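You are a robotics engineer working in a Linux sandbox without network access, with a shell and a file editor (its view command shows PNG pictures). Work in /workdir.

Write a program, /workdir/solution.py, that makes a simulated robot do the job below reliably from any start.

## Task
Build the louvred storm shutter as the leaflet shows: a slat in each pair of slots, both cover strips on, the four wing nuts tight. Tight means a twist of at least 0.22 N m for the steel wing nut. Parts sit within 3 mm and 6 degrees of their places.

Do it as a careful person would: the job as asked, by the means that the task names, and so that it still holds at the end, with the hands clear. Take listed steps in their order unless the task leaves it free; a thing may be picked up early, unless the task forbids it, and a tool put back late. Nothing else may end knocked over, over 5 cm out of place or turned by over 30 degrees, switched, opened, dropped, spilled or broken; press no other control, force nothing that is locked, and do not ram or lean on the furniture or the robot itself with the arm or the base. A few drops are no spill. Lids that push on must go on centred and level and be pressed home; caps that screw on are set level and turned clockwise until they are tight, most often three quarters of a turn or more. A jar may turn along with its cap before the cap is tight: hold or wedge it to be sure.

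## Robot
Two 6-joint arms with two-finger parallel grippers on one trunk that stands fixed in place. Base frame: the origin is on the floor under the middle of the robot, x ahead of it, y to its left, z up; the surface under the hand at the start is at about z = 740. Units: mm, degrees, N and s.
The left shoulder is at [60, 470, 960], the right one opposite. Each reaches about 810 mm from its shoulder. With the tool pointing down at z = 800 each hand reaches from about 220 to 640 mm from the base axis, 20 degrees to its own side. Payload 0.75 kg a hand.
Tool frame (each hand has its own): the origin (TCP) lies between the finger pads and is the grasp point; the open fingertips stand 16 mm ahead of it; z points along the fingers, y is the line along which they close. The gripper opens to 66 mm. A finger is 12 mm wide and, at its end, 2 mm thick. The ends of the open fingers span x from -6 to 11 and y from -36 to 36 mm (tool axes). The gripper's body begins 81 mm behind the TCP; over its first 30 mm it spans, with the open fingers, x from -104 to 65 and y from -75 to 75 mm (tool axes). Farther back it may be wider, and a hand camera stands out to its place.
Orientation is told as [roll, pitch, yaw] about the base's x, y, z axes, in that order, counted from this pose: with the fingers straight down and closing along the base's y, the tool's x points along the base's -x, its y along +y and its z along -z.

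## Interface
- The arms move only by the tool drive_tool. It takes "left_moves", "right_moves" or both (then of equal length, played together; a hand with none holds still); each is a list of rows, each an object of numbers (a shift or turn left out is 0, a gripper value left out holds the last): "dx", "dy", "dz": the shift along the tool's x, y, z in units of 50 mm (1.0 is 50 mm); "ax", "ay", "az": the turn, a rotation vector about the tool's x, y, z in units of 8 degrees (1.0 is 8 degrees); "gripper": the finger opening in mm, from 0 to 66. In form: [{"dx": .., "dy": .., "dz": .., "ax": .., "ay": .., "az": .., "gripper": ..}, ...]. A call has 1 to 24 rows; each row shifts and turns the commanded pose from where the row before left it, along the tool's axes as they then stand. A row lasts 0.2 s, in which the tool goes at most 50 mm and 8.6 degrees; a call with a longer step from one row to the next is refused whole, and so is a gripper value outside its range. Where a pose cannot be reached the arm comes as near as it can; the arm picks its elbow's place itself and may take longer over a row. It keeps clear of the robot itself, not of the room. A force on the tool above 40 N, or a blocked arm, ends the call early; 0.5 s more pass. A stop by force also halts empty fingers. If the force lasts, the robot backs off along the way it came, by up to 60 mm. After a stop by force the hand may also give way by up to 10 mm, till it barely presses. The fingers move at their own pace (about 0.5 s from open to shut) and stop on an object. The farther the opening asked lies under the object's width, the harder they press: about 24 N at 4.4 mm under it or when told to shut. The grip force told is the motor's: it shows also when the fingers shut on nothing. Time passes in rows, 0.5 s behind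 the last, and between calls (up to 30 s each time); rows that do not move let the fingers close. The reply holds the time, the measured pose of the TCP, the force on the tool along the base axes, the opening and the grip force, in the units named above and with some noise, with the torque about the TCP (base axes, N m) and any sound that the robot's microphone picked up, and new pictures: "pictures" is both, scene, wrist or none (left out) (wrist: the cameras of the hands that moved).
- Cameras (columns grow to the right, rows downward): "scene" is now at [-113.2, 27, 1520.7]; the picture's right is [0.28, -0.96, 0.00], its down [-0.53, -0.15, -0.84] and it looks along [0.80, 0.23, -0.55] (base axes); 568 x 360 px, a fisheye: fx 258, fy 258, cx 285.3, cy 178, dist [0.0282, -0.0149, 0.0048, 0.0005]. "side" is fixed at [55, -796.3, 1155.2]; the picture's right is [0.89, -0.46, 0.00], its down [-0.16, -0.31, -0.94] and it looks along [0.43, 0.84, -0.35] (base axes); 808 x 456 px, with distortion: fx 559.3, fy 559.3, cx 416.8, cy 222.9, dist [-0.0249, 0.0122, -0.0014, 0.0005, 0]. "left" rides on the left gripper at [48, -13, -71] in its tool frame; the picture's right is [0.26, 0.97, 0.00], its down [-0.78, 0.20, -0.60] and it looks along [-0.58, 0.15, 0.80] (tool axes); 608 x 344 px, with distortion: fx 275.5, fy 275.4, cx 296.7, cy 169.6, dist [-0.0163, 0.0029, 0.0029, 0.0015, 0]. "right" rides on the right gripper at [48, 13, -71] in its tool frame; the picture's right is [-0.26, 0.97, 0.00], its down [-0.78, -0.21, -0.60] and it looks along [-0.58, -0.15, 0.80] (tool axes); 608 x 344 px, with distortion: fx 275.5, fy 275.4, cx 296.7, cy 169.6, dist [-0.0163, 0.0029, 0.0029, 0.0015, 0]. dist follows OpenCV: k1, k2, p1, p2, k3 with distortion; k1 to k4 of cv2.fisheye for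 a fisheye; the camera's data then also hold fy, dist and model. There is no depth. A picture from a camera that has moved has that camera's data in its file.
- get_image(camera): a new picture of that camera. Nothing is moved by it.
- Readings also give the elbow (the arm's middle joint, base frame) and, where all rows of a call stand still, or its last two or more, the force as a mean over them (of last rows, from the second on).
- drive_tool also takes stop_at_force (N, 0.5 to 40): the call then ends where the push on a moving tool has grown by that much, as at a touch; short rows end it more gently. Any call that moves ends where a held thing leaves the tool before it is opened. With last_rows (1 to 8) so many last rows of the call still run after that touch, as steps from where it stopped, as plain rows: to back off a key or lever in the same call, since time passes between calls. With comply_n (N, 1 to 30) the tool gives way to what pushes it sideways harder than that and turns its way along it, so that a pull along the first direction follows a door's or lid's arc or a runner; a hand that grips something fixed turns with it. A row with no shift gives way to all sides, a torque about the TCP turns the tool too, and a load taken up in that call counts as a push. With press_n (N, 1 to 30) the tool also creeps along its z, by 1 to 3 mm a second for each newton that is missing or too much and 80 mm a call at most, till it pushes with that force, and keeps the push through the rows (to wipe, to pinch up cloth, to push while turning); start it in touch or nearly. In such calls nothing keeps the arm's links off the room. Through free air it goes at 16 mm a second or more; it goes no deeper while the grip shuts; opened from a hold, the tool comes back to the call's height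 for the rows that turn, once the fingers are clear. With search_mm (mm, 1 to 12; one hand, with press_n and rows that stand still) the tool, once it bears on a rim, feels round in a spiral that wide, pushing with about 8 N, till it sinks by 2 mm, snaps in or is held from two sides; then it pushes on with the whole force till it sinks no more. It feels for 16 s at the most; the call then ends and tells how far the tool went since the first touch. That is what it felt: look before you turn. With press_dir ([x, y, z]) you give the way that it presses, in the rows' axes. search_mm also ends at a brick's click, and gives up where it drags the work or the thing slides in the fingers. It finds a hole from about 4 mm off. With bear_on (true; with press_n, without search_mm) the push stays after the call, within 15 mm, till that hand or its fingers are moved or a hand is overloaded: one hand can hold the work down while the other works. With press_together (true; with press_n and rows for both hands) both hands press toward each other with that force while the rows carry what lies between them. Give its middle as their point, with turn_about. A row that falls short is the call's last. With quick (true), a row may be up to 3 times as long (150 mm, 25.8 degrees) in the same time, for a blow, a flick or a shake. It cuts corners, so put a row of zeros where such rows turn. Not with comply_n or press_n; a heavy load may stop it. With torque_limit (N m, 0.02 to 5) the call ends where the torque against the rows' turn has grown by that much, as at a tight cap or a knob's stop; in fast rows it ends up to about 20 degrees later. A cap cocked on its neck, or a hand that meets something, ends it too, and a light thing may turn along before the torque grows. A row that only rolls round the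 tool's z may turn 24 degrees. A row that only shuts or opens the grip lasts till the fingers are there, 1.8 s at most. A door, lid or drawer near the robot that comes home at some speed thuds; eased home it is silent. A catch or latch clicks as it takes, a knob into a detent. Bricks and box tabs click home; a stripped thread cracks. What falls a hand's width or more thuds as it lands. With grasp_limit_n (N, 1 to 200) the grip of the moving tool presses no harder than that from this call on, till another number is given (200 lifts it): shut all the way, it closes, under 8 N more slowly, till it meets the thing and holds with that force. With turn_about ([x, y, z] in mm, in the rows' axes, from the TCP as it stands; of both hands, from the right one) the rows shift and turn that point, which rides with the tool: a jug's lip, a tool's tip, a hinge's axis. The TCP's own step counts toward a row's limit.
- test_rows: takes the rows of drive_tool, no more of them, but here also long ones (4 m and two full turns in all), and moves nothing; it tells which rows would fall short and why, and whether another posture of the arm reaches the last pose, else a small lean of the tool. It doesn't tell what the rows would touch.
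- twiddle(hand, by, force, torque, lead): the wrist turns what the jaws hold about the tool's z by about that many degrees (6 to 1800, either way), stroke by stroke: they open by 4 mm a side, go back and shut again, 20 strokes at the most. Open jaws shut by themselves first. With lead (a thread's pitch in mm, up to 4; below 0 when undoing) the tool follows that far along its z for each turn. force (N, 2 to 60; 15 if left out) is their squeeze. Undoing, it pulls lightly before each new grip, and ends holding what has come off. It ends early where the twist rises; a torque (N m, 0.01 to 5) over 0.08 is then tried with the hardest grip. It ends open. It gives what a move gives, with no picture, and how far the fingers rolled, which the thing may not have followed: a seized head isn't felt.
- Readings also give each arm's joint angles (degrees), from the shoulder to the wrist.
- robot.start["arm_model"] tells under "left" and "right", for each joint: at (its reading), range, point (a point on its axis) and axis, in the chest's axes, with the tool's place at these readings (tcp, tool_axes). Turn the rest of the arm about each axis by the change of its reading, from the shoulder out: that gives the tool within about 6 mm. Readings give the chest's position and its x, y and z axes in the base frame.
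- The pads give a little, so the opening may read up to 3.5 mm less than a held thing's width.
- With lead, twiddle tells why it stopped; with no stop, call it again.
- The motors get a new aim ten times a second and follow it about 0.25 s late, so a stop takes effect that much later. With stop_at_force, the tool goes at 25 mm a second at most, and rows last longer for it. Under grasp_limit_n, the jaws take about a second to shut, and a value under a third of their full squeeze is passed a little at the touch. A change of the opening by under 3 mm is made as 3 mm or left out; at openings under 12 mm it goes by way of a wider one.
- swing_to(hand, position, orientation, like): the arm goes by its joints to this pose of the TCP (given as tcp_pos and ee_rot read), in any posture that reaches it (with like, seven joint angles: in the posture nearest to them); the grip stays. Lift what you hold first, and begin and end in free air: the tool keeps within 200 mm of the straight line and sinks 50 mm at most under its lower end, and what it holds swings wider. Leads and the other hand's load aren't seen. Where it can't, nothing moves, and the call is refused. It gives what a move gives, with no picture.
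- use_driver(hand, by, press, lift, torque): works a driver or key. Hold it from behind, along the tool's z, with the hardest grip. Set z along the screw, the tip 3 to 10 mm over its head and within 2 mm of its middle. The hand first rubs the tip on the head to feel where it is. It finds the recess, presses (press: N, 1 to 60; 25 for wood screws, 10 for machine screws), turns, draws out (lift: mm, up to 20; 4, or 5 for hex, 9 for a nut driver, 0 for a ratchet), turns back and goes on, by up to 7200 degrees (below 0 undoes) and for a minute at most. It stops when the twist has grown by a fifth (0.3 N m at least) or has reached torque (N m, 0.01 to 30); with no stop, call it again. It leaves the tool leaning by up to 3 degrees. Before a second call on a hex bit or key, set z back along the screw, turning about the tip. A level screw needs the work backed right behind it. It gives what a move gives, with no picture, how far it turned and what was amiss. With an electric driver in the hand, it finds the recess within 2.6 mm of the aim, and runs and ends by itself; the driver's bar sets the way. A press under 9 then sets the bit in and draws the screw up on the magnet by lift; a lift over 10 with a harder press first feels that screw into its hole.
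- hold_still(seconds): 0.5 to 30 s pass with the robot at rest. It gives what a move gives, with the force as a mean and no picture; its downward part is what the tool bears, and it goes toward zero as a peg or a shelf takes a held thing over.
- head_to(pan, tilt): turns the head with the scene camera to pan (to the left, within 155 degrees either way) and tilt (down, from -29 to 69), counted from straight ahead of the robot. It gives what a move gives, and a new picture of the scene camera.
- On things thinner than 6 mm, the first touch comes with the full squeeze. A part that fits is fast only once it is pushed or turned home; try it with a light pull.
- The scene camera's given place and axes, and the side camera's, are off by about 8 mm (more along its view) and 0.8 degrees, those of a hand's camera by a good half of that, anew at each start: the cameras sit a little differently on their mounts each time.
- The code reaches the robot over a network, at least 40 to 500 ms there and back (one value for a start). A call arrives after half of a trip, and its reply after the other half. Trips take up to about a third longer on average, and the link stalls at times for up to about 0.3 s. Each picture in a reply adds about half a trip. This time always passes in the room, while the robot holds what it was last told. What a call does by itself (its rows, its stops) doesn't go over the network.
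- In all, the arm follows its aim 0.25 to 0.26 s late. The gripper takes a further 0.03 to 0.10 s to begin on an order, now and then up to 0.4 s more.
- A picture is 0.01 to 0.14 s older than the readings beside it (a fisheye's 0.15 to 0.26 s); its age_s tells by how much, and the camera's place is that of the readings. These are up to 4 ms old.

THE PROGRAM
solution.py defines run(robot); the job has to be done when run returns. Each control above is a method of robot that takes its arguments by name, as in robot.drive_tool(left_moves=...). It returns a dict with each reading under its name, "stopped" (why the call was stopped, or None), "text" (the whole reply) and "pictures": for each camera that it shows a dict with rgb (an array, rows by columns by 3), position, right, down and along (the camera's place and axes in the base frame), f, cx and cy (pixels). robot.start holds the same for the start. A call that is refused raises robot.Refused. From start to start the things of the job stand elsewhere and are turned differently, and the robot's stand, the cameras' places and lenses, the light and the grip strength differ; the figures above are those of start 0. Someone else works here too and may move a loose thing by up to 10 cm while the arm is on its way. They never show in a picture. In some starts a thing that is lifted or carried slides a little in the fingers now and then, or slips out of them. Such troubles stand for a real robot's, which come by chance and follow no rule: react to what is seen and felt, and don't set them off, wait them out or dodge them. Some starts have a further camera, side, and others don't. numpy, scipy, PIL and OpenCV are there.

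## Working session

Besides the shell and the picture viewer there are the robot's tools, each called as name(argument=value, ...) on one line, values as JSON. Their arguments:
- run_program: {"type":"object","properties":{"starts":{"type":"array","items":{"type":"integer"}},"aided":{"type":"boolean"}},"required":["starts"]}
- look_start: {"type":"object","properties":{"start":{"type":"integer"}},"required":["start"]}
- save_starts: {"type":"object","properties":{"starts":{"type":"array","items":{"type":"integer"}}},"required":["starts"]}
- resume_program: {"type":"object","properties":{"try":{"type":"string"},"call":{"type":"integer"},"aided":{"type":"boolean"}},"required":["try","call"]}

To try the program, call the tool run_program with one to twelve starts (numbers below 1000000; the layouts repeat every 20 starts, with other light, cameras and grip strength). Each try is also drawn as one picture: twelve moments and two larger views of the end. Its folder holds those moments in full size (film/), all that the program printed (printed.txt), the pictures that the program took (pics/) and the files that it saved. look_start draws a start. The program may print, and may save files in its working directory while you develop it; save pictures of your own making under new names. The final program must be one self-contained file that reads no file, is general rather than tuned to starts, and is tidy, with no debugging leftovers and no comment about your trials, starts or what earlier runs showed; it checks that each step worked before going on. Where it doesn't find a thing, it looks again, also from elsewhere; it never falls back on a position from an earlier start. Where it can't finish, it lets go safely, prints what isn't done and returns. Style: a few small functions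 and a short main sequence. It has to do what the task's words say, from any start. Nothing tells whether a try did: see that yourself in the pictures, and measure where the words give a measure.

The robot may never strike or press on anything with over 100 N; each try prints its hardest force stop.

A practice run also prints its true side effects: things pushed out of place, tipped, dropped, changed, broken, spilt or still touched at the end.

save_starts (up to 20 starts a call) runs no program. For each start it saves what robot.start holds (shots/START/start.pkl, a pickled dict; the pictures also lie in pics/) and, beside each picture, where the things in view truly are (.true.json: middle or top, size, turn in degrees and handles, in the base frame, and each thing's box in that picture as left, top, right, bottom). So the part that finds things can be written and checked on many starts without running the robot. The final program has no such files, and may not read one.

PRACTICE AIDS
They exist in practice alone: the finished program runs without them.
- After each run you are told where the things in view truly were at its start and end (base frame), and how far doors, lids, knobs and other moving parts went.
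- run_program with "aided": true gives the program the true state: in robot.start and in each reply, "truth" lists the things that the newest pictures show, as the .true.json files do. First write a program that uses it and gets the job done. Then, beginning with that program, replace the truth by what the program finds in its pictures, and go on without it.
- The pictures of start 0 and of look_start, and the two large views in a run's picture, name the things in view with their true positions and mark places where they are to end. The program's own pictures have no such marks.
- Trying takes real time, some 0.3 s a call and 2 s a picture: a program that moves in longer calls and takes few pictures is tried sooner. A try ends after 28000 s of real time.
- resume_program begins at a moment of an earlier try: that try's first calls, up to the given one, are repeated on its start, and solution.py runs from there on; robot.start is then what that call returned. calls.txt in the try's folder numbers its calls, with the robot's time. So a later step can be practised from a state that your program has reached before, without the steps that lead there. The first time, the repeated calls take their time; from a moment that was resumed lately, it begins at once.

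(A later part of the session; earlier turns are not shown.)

```bash
cd /workdir; f(){ awk -F'[][]' -v a=$2 -v b=$3 '$2>=a && $2<=b' runs/034_start$1/log.txt | grep "arc\|on stud\|wing\|tw \|STOP" | sed -E 's/  +/ /g' | cut -c1-125; echo; }; f 20 1995 2030; f 34 1065 1095; f 22 1655 1682
```

```text
[2001] grip wing nut left [ 0.44 -0.02 0.17 0.09 0.27 -0.24] 2.3 32.5 [ 0. -0.1 6.9]
[2002] tw [ 0.24 0.61 0.52 -0.23 0.09 -0.73] 2.3 31.3 0.09 0.1 [-0.2 0.6 0.1]
[2003] tw [ 0.01 1.15 0.73 -0.14 0.11 -1.02] 2.4 32.0 0.15 0.21 [-1.4 4.5 -2.5]
[2004] tw [-0.03 1.9 0.74 -0.05 -0.06 -1.11] 2.6 32.3 0.18 0.2 [ 1.8 -0.2 1.5]
[2005] tw [ 0.24 2.55 0.64 -0.05 -0.05 -1.51] 2.8 32.1 0.17 0.21 [ 2.8 0.2 -2.3]
[2006] tw [ 0.4 2.69 0.55 -0.05 -0.03 -1.81] 2.9 32.2 0.16 0.23 [ 5.5 0. -3.4]
[2007] tw [ 0.46 3.38 0.55 -0.04 -0.1 -1.9 ] 3.1 32.0 0.13 0.21 [ 5.6 0.5 -2.7]
[2008] tw [ 0.65 4.07 0.54 -0.12 -0.06 -2. ] 3.4 31.7 0.16 0.25 [ 6.1 0.4 -4.3]
[2009] tw [ 0.7 4.61 0.54 -0.19 -0.21 -1.69] 3.5 32.4 0.07 0.18 [ 6.8 1. -0.8]
[2010] tw [ 0.83 5.46 0.53 -0.27 -0.19 -2.08] 3.6 32.2 0.12 0.24 [ 8.2 0.1 -5.9]
[2011] tw [ 1.06 6. 0.49 -0.64 -0.46 -2.36] 3.7 32.3 0.09 0.23 [10.8 -1.1 -3.8]
[2012] tw [ 1.22 6.39 0.59 -0.69 -0.42 -2.16] 3.8 32.4 0.13 0.29 [11.6 -1.4 -4.8]
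[2013] tw [ 1.36 6.87 0.6 -0.64 -0.4 -2.16] 4.0 32.3 0.05 0.23 [13.4 -2.3 -4.9]
[2014] tw [ 1.74 7.4 0.61 -0.79 -0.67 -2.14] 4.1 32.0 0.04 0.22 [15.3 -4.6 -7. ]
[2015] tw [ 2.01 7.96 0.58 -1.04 -0.56 -2.74] 4.2 32.1 0.1 0.34 [17.5 -3. -7.4]
[2016] tw [ 2.14 8.29 0.69 -1.17 -0.83 -2.33] 4.4 31.9 0.03 0.29 [19. -4.5 -9. ]
[2017] tw [ 2.21 8.77 0.68 -1.41 -0.91 -2.72] 4.3 32.2 -0.01 0.26 [20.1 -5.9 -8.7]
[2018] tw [ 2.62 9.46 0.46 -1.95 -1.18 -2.91] 4.3 32.5 0.0 0.29 [ 22. -6.8 -10.3]
[2019] tw [ 2.95 9.6 0.33 -2.15 -0.97 -2.82] 4.3 31.5 -0.02 0.31 [ 25. -9.1 -14.8]
[2020] tw [ 3.15 10.01 0.43 -2.24 -0.86 -2.42] 4.4 31.8 -0.05 0.29 [ 23.9 -8. -12.6]
[2021] STOP drive_tool stopped in row 1 (left hand): the held thing left the tool; the commanded pose is now the measured one
[2021] tw [ -8.75 -19.34 1.37 0.53 0.25 0.19] 0.0 25.1 0.0 0.14 [ 3.1 -2.6 -1.2]
[2023] arc left 70 [-0. 0. -1.]

[1075] grip wing nut left [ 1.03 0.71 -0.64 -0.36 0.21 0.26] 2.4 30.8 [ 1.2 -1. 0.3]
[1076] tw [ 0.7 -1.52 -0.89 -0.08 0.31 -0.43] 2.7 31.0 0.15 0.15 [-7.7 3. 1. ]
[1077] tw [ 0.51 -2.13 -0.86 -0.01 0.39 -0.33] 2.7 31.6 0.24 0.24 [-6.8 3. 2.1]
[1078] tw [-0.04 -2.8 -0.54 0.17 0.48 -0.14] 3.1 31.1 0.27 0.28 [-10.7 4. 3.1]
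[1079] tw [-0.16 -3.4 -0.43 0.32 0.28 -0.14] 3.4 30.4 0.24 0.28 [-2.5 -1.3 3.7]
[1080] tw [-0.24 -4.09 -0.42 0.25 0.37 0.25] 3.7 31.3 0.27 0.3 [-8.5 2.2 0.9]
[1081] tw [-0.45 -4.69 -0.49 0.45 0.28 0.05] 4.1 30.7 0.3 0.34 [-9.3 1.8 1.9]
[1082] tw [-0.64 -5.32 -0.42 0.46 0.68 0.35] 4.4 31.4 0.27 0.32 [-9.8 2.1 1.4]
[1083] tw [-0.9 -5.84 -0.26 0.45 0.59 0.55] 4.8 31.1 0.28 0.34 [-13.8 3.7 4.4]
[1084] tw [-0.93 -6.17 -0.15 0.67 0.6 0.45] 5.1 30.7 0.28 0.34 [-14.3 4.4 4. ]
[1085] tw [-1.23 -6.69 -0.06 0.96 0.82 0.65] 5.4 30.6 0.27 0.34 [-17.2 5.8 6.4]
[1086] tw [-1.45 -7.15 0.02 1.23 0.95 0.74] 5.4 31.1 0.26 0.35 [-17.4 4.6 6.3]
[1087] tw [-1.86 -7.5 0.16 1.6 1.37 0.84] 5.8 31.4 0.22 0.32 [-21.4 7.2 7.8]
[1088] tw [-2.28 -7.93 0.37 1.81 1.2 0.65] 6.1 31.6 0.21 0.32 [-24.1 8.4 10. ]
[1089] tw [-2.47 -8.45 0.42 1.74 0.92 0.95] 6.5 31.2 0.29 0.4 [-23. 8.3 7.7]
[1090] tw [-2.69 -8.99 0.51 1.89 1.25 0.95] 6.8 30.6 0.21 0.32 [-22.8 8.5 7.5]
[1091] tw [-3.24 -9.02 0.9 2.69 1.4 1.15] 7.1 31.2 0.18 0.35 [-28.5 9.5 10.1]
[1092] tw [-3.61 -9.29 1.13 2.91 1.53 0.96] 7.1 30.7 0.21 0.39 [-32.5 12.7 11.3]
[1093] tw [-4.13 -9.45 1.19 3.04 1.57 1.26] 7.5 30.7 0.15 0.35 [-33.8 12.6 12.1]
[1094] STOP drive_tool stopped in row 1 (left hand): the force on the tool passed its limit at 40 N (the readings are from af

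[1663] grip wing nut right [-0.21 -0.02 -0.22 -0.08 -0. -0.04] 2.3 32.8 [-1.5 0. -0.8]
[1664] tw [ 0.33 -1.73 -0.35 -0.03 0.21 -0.31] 2.3 32.9 0.17 0.21 [ 2.4 -0.4 0.4]
[1665] tw [ 0.29 -2.19 -0.58 0.38 -0.29 -0.08] 2.7 33.4 0.26 0.32 [ 4.4 -0.2 -0.9]
[1666] tw [ 0.03 -2.74 -0.7 0.47 0.02 0.19] 2.7 33.2 0.26 0.28 [-3.4 -3.9 0.2]
[1667] tw [-0.21 -3.51 -0.36 0.41 -0.04 -0.08] 3.1 32.6 0.27 0.32 [-2.1 -4.6 7.2]
[1668] tw [-0.32 -4.1 -0.3 0.5 -0.11 0.18] 3.5 32.8 0.25 0.31 [-0.1 -3.7 4.9]
[1669] tw [-0.65 -4.77 -0.23 0.59 -0.26 0.44] 3.5 33.1 0.24 0.29 [-0.7 -3.6 0. ]
[1670] tw [-0.84 -5.29 -0.16 0.78 0.01 0.55] 4.3 32.7 0.22 0.26 [-4.4 -5.8 2. ]
[1671] tw [-0.98 -5.8 -0.02 0.86 -0.11 0.37] 4.3 32.8 0.23 0.28 [-4.9 -6.4 2.8]
[1672] tw [-0.87 -6. 0.15 0.95 0.08 0.65] 4.7 32.8 0.25 0.3 [-6.4 -7.1 3.5]
[1673] tw [-1.83 -6.22 0.43 1.07 0.08 0.75] 4.7 33.1 0.22 0.29 [-5.9 -7.8 3.2]
[1674] tw [-2.01 -6.59 0.54 1.15 0.08 0.95] 5.1 33.2 0.21 0.27 [-6.9 -7.3 3.5]
[1675] tw [-2.16 -7.01 0.78 1.26 0.3 0.61] 5.1 33.5 0.18 0.25 [-8.3 -8.4 4.6]
[1676] tw [-2.44 -7.44 0.97 1.33 0.41 1. ] 5.5 32.3 0.14 0.23 [-8.9 -9.7 3.9]
[1677] tw [-2.76 -7.86 1.06 1.34 0.32 1.02] 5.5 33.1 0.19 0.29 [-10.5 -10.6 4.9]
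[1678] tw [-2.55 -8.21 1.34 1.69 0.36 1.13] 5.1 32.4 0.07 0.19 [-12. -11.6 5.7]
[1679] tw [-0.84 -9.47 0.81 2.7 1.3 0.99] 0.0 27.8 -0.09 0.08 [-23.5 -16.8 11. ]
[1680] STOP drive_tool stopped in row 1 (right hand): the held thing left the tool; the commanded pose is now the measured on
[1680] tw [ -1. -10.63 0.7 1.88 1.47 -1.14] 0.0 26.3 -0.06 -0.07 [-2.6 -0.4 4.6]
[1681] STOP drive_tool stopped in row 1 (right hand): the force on the tool passed its limit at 41 N (the readings are from a
```

```bash
cd /workdir; ls; wc -l src/*.py; cat src/a_base.py src/b_parts.py
```

```text
__pycache__
ana.py
build.py
crop.py
cropsk.py
dev.py
drv_all.py
final.py
fits.pkl
head.txt
lib0.py
ls_starts.py
mont.py
nutholds.pkl
nutholds2.pkl
o1.txt
o2.txt
pics
runs
shots
sol_full.py
solution.py
src
src_v0
src_v1
src_v2
src_v3
src_v4
start0
t1.py
t10.py
t11.py
t12.py
t13.py
t14.py
t15.py
t16.py
t17.py
t18.py
t19.py
t2.py
t20.py
t21.py
t22.py
t23.py
t24.py
t25.py
t26.py
t27.py
t28.py
t29.py
t3.py
t30.py
t31.py
t32.py
t33.py
t34.py
t35.py
t36.py
t37.py
t38.py
t39.py
t4.py
t40.py
t41.py
t42.py
t43.py
t44.py
t45.py
t46.py
t5.py
t6.py
t7.py
t8.py
t9.py
truth.py
v
vis0.py
   87 src/a_base.py
   69 src/b_parts.py
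  215 src/c_vision.py
  248 src/d_arm.py
  113 src/e_calib.py
  197 src/f_bench.py
  225 src/g_handling.py
  229 src/h_steps.py
   67 src/z_main.py
 1450 total
import copy
import functools
import itertools
from collections import namedtuple

import cv2
import numpy as np
from numpy.linalg import inv, norm
from scipy.optimize import least_squares


class Failed(Exception):
    """A step did not work."""


# ---------------------------------------------------------------- geometry

X, Y, Z = np.eye(3)


def shift(x=0.0, y=0.0, z=0.0):
    pose = np.eye(4)
    pose[:3, 3] = x, y, z
    return pose


def turn(vector):
    """The pose that turns by a rotation vector, in degrees."""
    pose = np.eye(4)
    pose[:3, :3] = cv2.Rodrigues(np.radians(np.asarray(vector, float)))[0]
    return pose


def twist(six):
    return shift(*six[:3]) @ turn(six[3:])


def untwist(pose):
    """The shift and the rotation vector of a pose."""
    r = pose[:3, :3]
    sine = np.array([r[2, 1] - r[1, 2], r[0, 2] - r[2, 0], r[1, 0] - r[0, 1]]) / 2
    angle = np.arctan2(norm(sine), (np.trace(r) - 1) / 2)
    vector = sine / np.sinc(angle / np.pi) if angle < 3 else cv2.Rodrigues(r.copy())[0].ravel()
    return np.r_[pose[:3, 3], np.degrees(vector)]


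def apply(pose, points):
    return np.asarray(points, float) @ pose[:3, :3].T + pose[:3, 3]


def between(a, b, part):
    return a @ twist(untwist(inv(a) @ b) * part)


def unit(vectors):
    return vectors / (norm(vectors, axis=-1, keepdims=True) + 1e-9)


def heading(vector):
    return np.degrees(np.arctan2(vector[1], vector[0]))


def wrap(angle, period=360):
    return (angle + period / 2) % period - period / 2


def grid(low, high, step):
    axes = [np.linspace(a, b, int(np.ceil((b - a) / step)) + 1) for a, b in zip(low, high)]
    return np.stack(np.meshgrid(*axes, indexing="ij"), -1).reshape(-1, len(axes))


def cloud(boxes, step=16):
    return np.concatenate([grid(low, high, step) for low, high in boxes])


def gap(points, things):
    """The least distance from points to things, each a pose and its boxes (low corner, high corner)."""
    least = np.inf
    for pose, boxes in things:
        local = apply(inv(pose), points)
        for low, high in boxes:
            least = min(least, np.square(np.maximum(low - local, local - high).clip(0)).sum(1).min())
    return np.sqrt(least)


DOWN = turn(180 * Y)
RANDOM = np.random.default_rng(0)


# ---------------------------------------------------------------- the parts
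# The world's origin lies on the table under the middle of the shutter frame: x ahead, y to the left, z up.

TABLE = 740
FRAME_TOP = 43.3
FRAME_BARS = [((90, -184, 0), (126, 184, FRAME_TOP)), ((-126, -184, 0), (-90, 184, FRAME_TOP)),
              ((-126, 158, 0), (126, 184, FRAME_TOP)), ((-126, -184, 0), (126, -158, FRAME_TOP))]
NUT_HALF = np.array([((3.5, -5, 0), (7, 5, 12)), ((-5, 3.5, 0), (5, 7, 12)), ((7, -2, 8), (19, 2, 13)), ((14, -2, 13), (18, 2, 19))])
NUT_BOXES = [*NUT_HALF, *np.sort(NUT_HALF * (-1, -1, 1), axis=1)]
SLOTS = [126 - 36 * i for i in range(8)]
STRIP_TOP, STUD_TOP = 55.3, 63.5
STRIPS = (108, -108)
STUDS = [(x, y) for x in STRIPS for y in (120, -120)]
LEAFLET_BOXES = [((0.46 * z - 8, -216, z), (210, 216, z + 35)) for z in range(0, 280, 35)]
BEHIND_THE_FRAME = (shift(185) @ turn(25 * Y), [((0, -280, 0), (200, 280, 320))])
TEAL, WHITE, YELLOW, STEEL = (-1, 0.6, 0.4), (0.3, 0.3, 0.4), (0.5, 0.5, -1), (-0.5, 0, 1)


def frame_edges():
    top, edges = FRAME_TOP, []
    for s in (1, -1):
        edges += [((126 * s, -184, top), (126 * s, 184, top), Z, s * X), ((-126, 184 * s, top), (126, 184 * s, top), Z, s * Y),
                  ((126 * s, -140, 0), (126 * s, 140, 0), -Z, s * X), ((-80, 184 * s, 0), (80, 184 * s, 0), -Z, s * Y),
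                  ((-90, 158.1 * s, top), (90, 158.1 * s, top), Z, -s * Y), ((-90, 158.1 * s, 0), (90, 158.1 * s, 0), -Z, -s * Y),
                  ((90 * s, -158, 0), (90 * s, 158, 0), -Z, -s * X)]
        tooth = 158
        for y in SLOTS:
            left, right = y - 12.7, y - 25.6
            edges += [((90 * s, tooth, top), (90 * s, left, top), Z, -s * X),
                      ((100.2 * s, left, top), (100.2 * s, right, top), Z, -s * X),
                      ((90 * s, left, top), (100.2 * s, left, top), Z, -Y)]
            tooth = right
    return edges


def box_edges(low, high):
    edges = []
    for axis in range(3):
        i, j = (axis + 1) % 3, (axis + 2) % 3
        for side_i, side_j in ((1, 1), (1, -1), (-1, 1), (-1, -1)):
            first, second = side_i * np.eye(3)[i], side_j * np.eye(3)[j]
            start = np.where(first + second > 0, high, low)
            edges.append((start, np.where(np.eye(3)[axis], high, start), first, second))
    return edges


def ring_edges(middle, radius, angles=range(0, 360, 30)):
    """The rim of a level disc or, with a radius below zero, of a hole."""
    rays = [turn(angle * Z)[:3, :2].T for angle in angles]
    return [(middle + radius * out - along, middle + radius * out + along, Z, out) for out, along in rays]


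def strip_edges():
    return box_edges((-184, -18, 0), (184, 18, 12)) + ring_edges(12 * Z + 120 * X, -4.6) + ring_edges(12 * Z - 120 * X, -4.6)


def nut_edges():
    flanks = [a + b for a in (0, 180) for b in range(30, 151, 20)]
    edges = ring_edges(12 * Z, -4.15) + ring_edges(12 * Z, 7.2, flanks) + [(a, b, -up, out) for a, b, up, out in ring_edges(0 * Z, 8.6, flanks)]
    for angle in flanks:
        out, before, after = (turn((angle + by) * Z)[:3, 0] for by in (0, -15, 15))
        edges += [(8.6 * out + Z, 7.3 * out + 11 * Z, before + 0.13 * Z, after + 0.13 * Z)]
    for s in (1, -1):
        wing = np.array([(7.3, 0, 12.7), (11, 0, 17.5), (16.5, 0, 20), (19.3, 0, 17.5), (19, 0, 13.5), (11, 0, 4.3)]) * (s, 1, 1)
        edges += [(a + 1.75 * out, b + 1.75 * out, np.cross(b - a, s * Y), out) for a, b in zip(wing, wing[1:]) for out in (Y, -Y)]
        edges += [(wing[3] - 2 * Y, wing[3] + 2 * Y, Z + s * X, s * X)]
    return edges
```

```bash
cd /workdir; cat src/h_steps.py src/z_main.py
```

```text
# ---------------------------------------------------------------- the steps

TWIST, PITCH = 0.42, 1.25


def carry(arm, *poses, step=3):
    arm.line(*(pose @ inv(arm.held) for pose in poses), step=step)
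    note("carry", untwist(inv(poses[-1]) @ arm.load.pose), arm.force)


def is_seated(bench, part, spread, slant):
    """Whether a part shows within 2.5 mm of its place in the frame."""
    arm, views = bench.nearer_arm(part.pose), []
    for _ in range(2):
        views = [bench.view(arm, part, views, slant)]
        bench.follow_frame(arm, views)
        fit = part.kind.fit(views, bench.frame @ part.pose, spread, (6, 4, 2.5, 2), bench.screens(arm, part))
        note("seated", part.kind.name, untwist(inv(bench.frame @ part.pose) @ fit.pose), fit.hits, fit.overall)
        sketch(views[0], [(part.kind, fit.pose)])
        if fit.overall > 0.6 and part.kind.apart(fit.pose, bench.frame @ part.pose) < 2.5:
            return True
    return False


def release_home(bench, arm, seat, depth, spread, slant):
    """Lets the held part slide to its seat, and helps it with the shut fingers if it sticks."""
    part, way = Part(arm.load.kind, seat), arm.load.pose
    pushed = shift(*(bench.frame @ seat - way)[:3, 3]) @ way
    above, home = (pushed @ shift(z=depth + z) @ inv(arm.held) for z in (45, -3))
    let_go(arm)
    bench.built.append(part)
    for _ in range(3):
        if is_seated(bench, part, spread, slant):
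            return
        note("NOT SEATED")
        arm.grip(0)
        arm.travel(above)
        arm.settle(above, 1)
        arm.line(home, above, step=4)
    bench.built.remove(part)
    raise Failed(f"the {part.kind.name} does not sit in its place")


def slat_paths(seat):
    """One end dips into its slot and leans on the slot's end; then the other end follows. The fingers stop short of the seat.
    The aim is a little low, since the slots' lower lips guide the slat in."""
    def at(end, aside, back, tilt):
        corner = shift(99 * end, 0, -24)
        return seat @ shift(aside * end, -1.2 if back > 40 else 0, back) @ corner @ turn(tilt * end * Y) @ inv(corner)

    return [Path([at(end, *stage) @ turn(flip * Z) for stage in ((-2.5, 90, 3.5), (-2.5, 60, 3.5), (-2.5, 46, 3.5), (4, 46, 3.5), (3.5, 44, 0), (1, short, 0))], short - 25)
            for end in (1, -1) for short in (25, 30, 35) for flip in (0, 180)]


def strip_paths(x):
    """A strip that the arm cannot reach when level is rolled towards the robot."""
    return [Path([shift(x, 0, STUD_TOP + z) @ turn(-roll * Y) @ turn(yaw * Z) for z in (20, 2.5, -6 if roll else -19)], roll)
            for roll in (0, 6, 12, 17, 22) for yaw in (90, -90)]


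def fit_slat(bench, slot):
    seat = shift(0, slot, 23.3) @ turn(45 * X)
    arm, (start, mouth, dipped, leaning, level, end) = line_up(bench, SLAT, slat_paths(seat))
    ok = steady(arm, mouth, 1)
    note("mouth", ok, untwist(inv(mouth) @ arm.load.pose))
    for stage in ((dipped,), (leaning, level), (end,)):
        carry(arm, *stage, step=2.5)
        if SLAT.apart(arm.load.pose, stage[-1]) > 9:
            break
    else:
        check_hold(bench, arm)
        note("in", untwist(inv(end) @ arm.load.pose))
        if SLAT.apart(arm.load.pose, end) < 9:
            return release_home(bench, arm, seat, 17, (0.3, 0.3, 3, 0.3, 1, 0.1), 25)
    carry(arm, arm.load.pose @ shift(z=25), start, step=6)
    raise Failed("the slat does not enter its slots")


def feel_for(arm, mouth, stride):
    """Holds the part over its mouth, then over places round it, one after the other."""
    for angle in (None, None, 0, 120, 240, 60, 180, 300):
        pose = mouth if angle is None else shift(*turn(angle * Z)[:3, 0] * stride) @ mouth
        ok = steady(arm, pose, 0.6)
        note("mouth", angle, ok, untwist(inv(pose) @ arm.load.pose))
        if arm.load.kind.apart(arm.load.pose, pose) < 5:
            yield pose


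def fit_strip(bench, x):
    arm, (start, mouth, end) = line_up(bench, STRIP, strip_paths(x))
    for pose in feel_for(arm, mouth, 0.9):
        carry(arm, shift(z=-9) @ pose, step=2.5)
        if (pose - arm.load.pose)[2, 3] > 5.5:
            carry(arm, end)
            check_hold(bench, arm)
            note("in", untwist(inv(end) @ arm.load.pose))
            if STRIP.apart(arm.load.pose, end) < 6:
                return release_home(bench, arm, shift(x, 0, FRAME_TOP) @ turn(90 * Z), 9.5, (1, 1, 3, 3, 1, 0.3), 70)
            break
    carry(arm, shift(z=25) @ arm.load.pose, start, step=6)
    raise Failed("the cover strip does not go onto its studs")


def nut_paths(stud):
    """The nut comes down on its stud and is turned a little, to catch the thread. It will be tight whole turns later,
    so the hand should have room to turn it on from there."""
    return [Path([shift(*stud, z) @ turn((yaw - spin) * Z) for z, spin in ((STUD_TOP + 22, 0), (STUD_TOP + 2.5, 0), (STUD_TOP, 30), (STRIP_TOP + 1, end))], (60 - end) / 6)
            for yaw in range(0, 360, 10) for end in (60, 45, 30)]


def start_nut(bench, stud):
    arm, (start, mouth, *_) = line_up(bench, NUT, nut_paths(stud))
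    for pose in feel_for(arm, mouth, 1.5):
        pressed = [shift(z=-6) @ pose @ turn(-spin * Z) for spin in range(0, 31, 5)]
        carry(arm, pressed[0], step=2)
        carry(arm, *pressed[1:])
        low = arm.load.pose
        carry(arm, shift(z=7) @ low)
        note("pull", (arm.load.pose - low)[2, 3], low[2, 3])
        if (arm.load.pose - low)[2, 3] < 2 and low[2, 3] < STUD_TOP + 2:
            carry(arm, low)
            nut = Part(NUT, shift(*stud, STUD_TOP - 1) @ turn(heading((inv(bench.frame) @ low)[:2, 0]) * Z))
            let_go(arm)
            bench.built.append(nut)
            return nut
    carry(arm, start)
    raise Failed("the wing nut does not catch its thread")


def find_on_stud(bench, nut):
    """Looks whether a nut sits on its stud, and how high."""
    arm, views = bench.nearer_arm(nut.pose), []
    for _ in range(4):
        views = [*views[-1:], bench.view(arm, nut, views[-1:], 60)]
        if len(views) == 2:
            bench.follow_frame(arm, views)
            guesses = [shift(*nut.pose[:2, 3], z) @ turn(yaw * Z) for z in (STRIP_TOP + 1, STUD_TOP - 2) for yaw in range(0, 180, 15)]
            fits = [NUT.fit(views, bench.frame @ guess, (0.7, 0.7, 3, 1, 1, 10), (8, 5, 3, 2.5), bench.screens(arm, nut)) for guess in guesses]
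            fit = max(fits, key=lambda fit: fit.hits)
            seen = inv(bench.frame) @ fit.pose
            note("on stud", untwist(inv(nut.pose) @ seen), seen[2, 3], heading(seen[:2, 0]) % 180, fit.hits, fit.share, fit.overall)
            sketch(views[1], [(NUT, fit.pose)])
            if fit.share > 0.6 and norm((seen - nut.pose)[:2, 3]) < 2.5:
                nut.pose = shift(*nut.pose[:2, 3], np.clip(seen[2, 3], STRIP_TOP, STUD_TOP)) @ turn(heading(seen[:2, 0]) * Z)
                return
    bench.built.remove(nut)
    raise Failed("the wing nut is not on its stud")


def arc_for(bench, nut):
    """The arm that can swing farthest round a nut with a finger on either side, and its tool's poses, 4 degrees apart."""
    found, middle = [], shift(*(bench.frame @ nut.pose)[:2, 3], STRIP_TOP + 14)
    for arm, lean, flip in itertools.product(bench.arms, (0, 12, 22, 30, 36, 41, 46), (0, 180)):
        circle = [middle @ turn(-yaw * Z) @ turn(lean * Y) @ turn(flip * Z) @ shift(z=-12) @ FINGERTIP for yaw in range(0, 360, 4)]
        usable, arc = [arm.slack(pose) > 1.5 and bench.suits(arm, pose, 54, nut) for pose in circle], []
        for pose, fits in zip(circle * 2, usable * 2):
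            smooth = arc and abs(arm.joints_for(pose) - arm.joints_for(arc[-1])).max() < 20
            arc = [*arc[-69:], pose] if fits and smooth else [pose] * int(fits)
            if len(arc) > 8:
                found.append((4 * len(arc) - lean / 2 + min(arm.slack(arc[0]), arm.slack(pose), 20) / 8, arm, arc))
    if not found:
        raise Failed("no hand can turn the wing nut")
    return max(found, key=lambda item: item[0])[1:]


def spin_down(bench, nut):
    """Pinches a nut and turns it, stroke by stroke, until it resists or should be down."""
    arm, arc = arc_for(bench, nut)
    note("arc", arm.name, len(arc), arc[0][:3, 2])
    arm.grip(54)
    arm.travel(shift(z=30) @ arc[0])
    arm.settle(shift(z=30) @ arc[0], 2)
    arm.line(arc[0], step=5)
    postures, turns = [arm.joints_for(pose) for pose in arc], (nut.pose[2, 3] - STRIP_TOP) / PITCH + 1
    for _ in range(int(turns * 90 / (len(arc) - 1)) + 1):
        arm.settle(arc[0], 1.5, tries=4)
        o = arm.grip(0)
        arm.follow([*postures[2:-1:2], postures[-1]], torque_limit=0.2)
        resists, step = "torque" in (arm.reply["stopped"] or ""), norm(postures - arm.q, axis=1).argmin()
        note("  swing", step, untwist(inv(arc[step]) @ arm.pose), o, arm.opening, arm.grip_force, arm.torque, arm.force)
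        arm.grip(54)
        if resists:
            break
        arm.follow([*postures[step:0:-2], postures[0]])
    arm.line(shift(z=30) @ arm.pose)


def wing_way(bench, nut):
    """The way in which a hand can grip a nut squarely by its wings and turn it on, if there is one."""
    square = [(arm, grip) for arm, grip in all_options(bench.arms, NUT) if np.allclose(grip.hold, grip.pose)]
    paths = [Path([nut.pose @ shift(z=26), *(nut.pose @ turn(-angle * Z) for angle in range(3, end + 1, 3))], (60 - end) / 4, nut)
             for end in (60, 48, 36, 27, 18)]
    return next(ways(bench, paths, square, 1.5), None)


def twist_home(bench, nut):
    """Turns a nut on by its wings in small steps, pushing harder as it lags; tells whether it has come to the twist that is wanted."""
    way = wing_way(bench, nut)
    if way is None:
        return False
    arm, twists = way.arm, [0]
    above, *arc = (bench.frame @ pose @ way.grip.pose for pose in way.path.poses)
    note("wing", arm.name, len(arc), untwist(way.grip.pose @ inv(FINGERTIP)), way.grip.width, way.cost)
    arm.travel(above)
    close_on(arm, Part(NUT, bench.frame @ nut.pose), way.grip)
    arm.load = None
    for pose in arc:
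        arm.follow([arm.joints_for(shift(*1.5 * (pose - arm.pose)[:2, 3]) @ pose)])
        lever = (arm.pose - bench.frame @ nut.pose)[:3, 3] @ arm.base[:3, :3] / 1000
        twists.append(arm.torque + np.cross(lever, arm.force)[2])
        note("  tw", untwist(inv(pose) @ arm.pose), arm.opening, arm.grip_force, arm.torque, twists[-1], arm.force)
        if min(twists[-2:]) > TWIST:
            break
    arm.grip(arm.opening + 12)
    arm.line(shift(z=30) @ arm.pose)
    return min(twists[-2:]) > TWIST


def fit_nut(bench, stud):
    nut = next((part for part in bench.built if norm(part.pose[:2, 3] - stud) < 1), None) or start_nut(bench, stud)
    find_on_stud(bench, nut)
    for _ in range(6):
        spin_down(bench, nut)
        find_on_stud(bench, nut)
        if nut.pose[2, 3] < STRIP_TOP + 2.5 and twist_home(bench, nut):
            return
    raise Failed("the wing nut does not get tight")


# ---------------------------------------------------------------- the job


def prepare(bench, robot):
    """Finds the frame, and then where the hands truly are."""
    for arm in bench.arms:
        arm.follow([arm.rest_posture], gripper=66)
    view, frame = find_frame(robot)
    leaflet = find_leaflet(view, frame)
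    for arm in bench.arms:
        arm.base, arm.leaflet = inv(frame) @ arm.shoulder, leaflet
    for arm in bench.arms:
        calibrate(arm)


def persist(bench, step, place):
    """Tries a step until it works; with empty hands, each new try begins with a new look at the table."""
    for tries_left in range(5, -1, -1):
        try:
            if tries_left < 5 and not any(arm.load for arm in bench.arms):
                bench.survey()
            return step(bench, place)
        except Failed as trouble:
            note("FAILED", step.__name__, place, trouble)
            if not tries_left:
                raise


def lay_aside(bench, arm):
    """Lowers what a hand holds onto a free spot of the table, and lets it go."""
    things = bench.things() + [arm.leaflet, (arm.base, STAND)]
    for spot in sorted(grid((-120, -480), (120, 480), 30), key=lambda spot: norm(spot - arm.pose[:2, 3])):
        low = shift(*(spot - arm.load.pose[:2, 3]), -arm.points(arm.pose)[:, 2].min()) @ arm.pose
        if arm.slack(low) > 2 and gap(arm.points(low), things) > 30:
            arm.travel(shift(z=20) @ low)
            arm.line(low, step=4)
            return let_go(arm)


def withdraw(bench):
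    """Empties the hands and takes them clear of the work."""
    for arm in sorted(bench.arms, key=lambda arm: not arm.load):
        try:
            if arm.load:
                lay_aside(bench, arm)
            arm.park()
        except (Failed, arm.robot.Refused) as trouble:
            print(f"The {arm.name} hand is not clear: {trouble}.")


def run(robot):
    steps = ([(f"slat {i + 1}", fit_slat, slot) for i, slot in enumerate(SLOTS)]
             + [(f"cover strip {i + 1}", fit_strip, x) for i, x in enumerate(STRIPS)]
             + [(f"wing nut {i + 1}", fit_nut, stud) for i, stud in enumerate(STUDS)])
    bench = Bench(robot)
    try:
        prepare(bench, robot)
        bench.survey()
        while steps:
            persist(bench, *steps[0][1:])
            steps.pop(0)
        print("The shutter is built.")
    except (Failed, robot.Refused) as trouble:
        print(f"Stopped, because {trouble}. Not done: {', '.join(name for name, _, _ in steps)}.")
    withdraw(bench)
```

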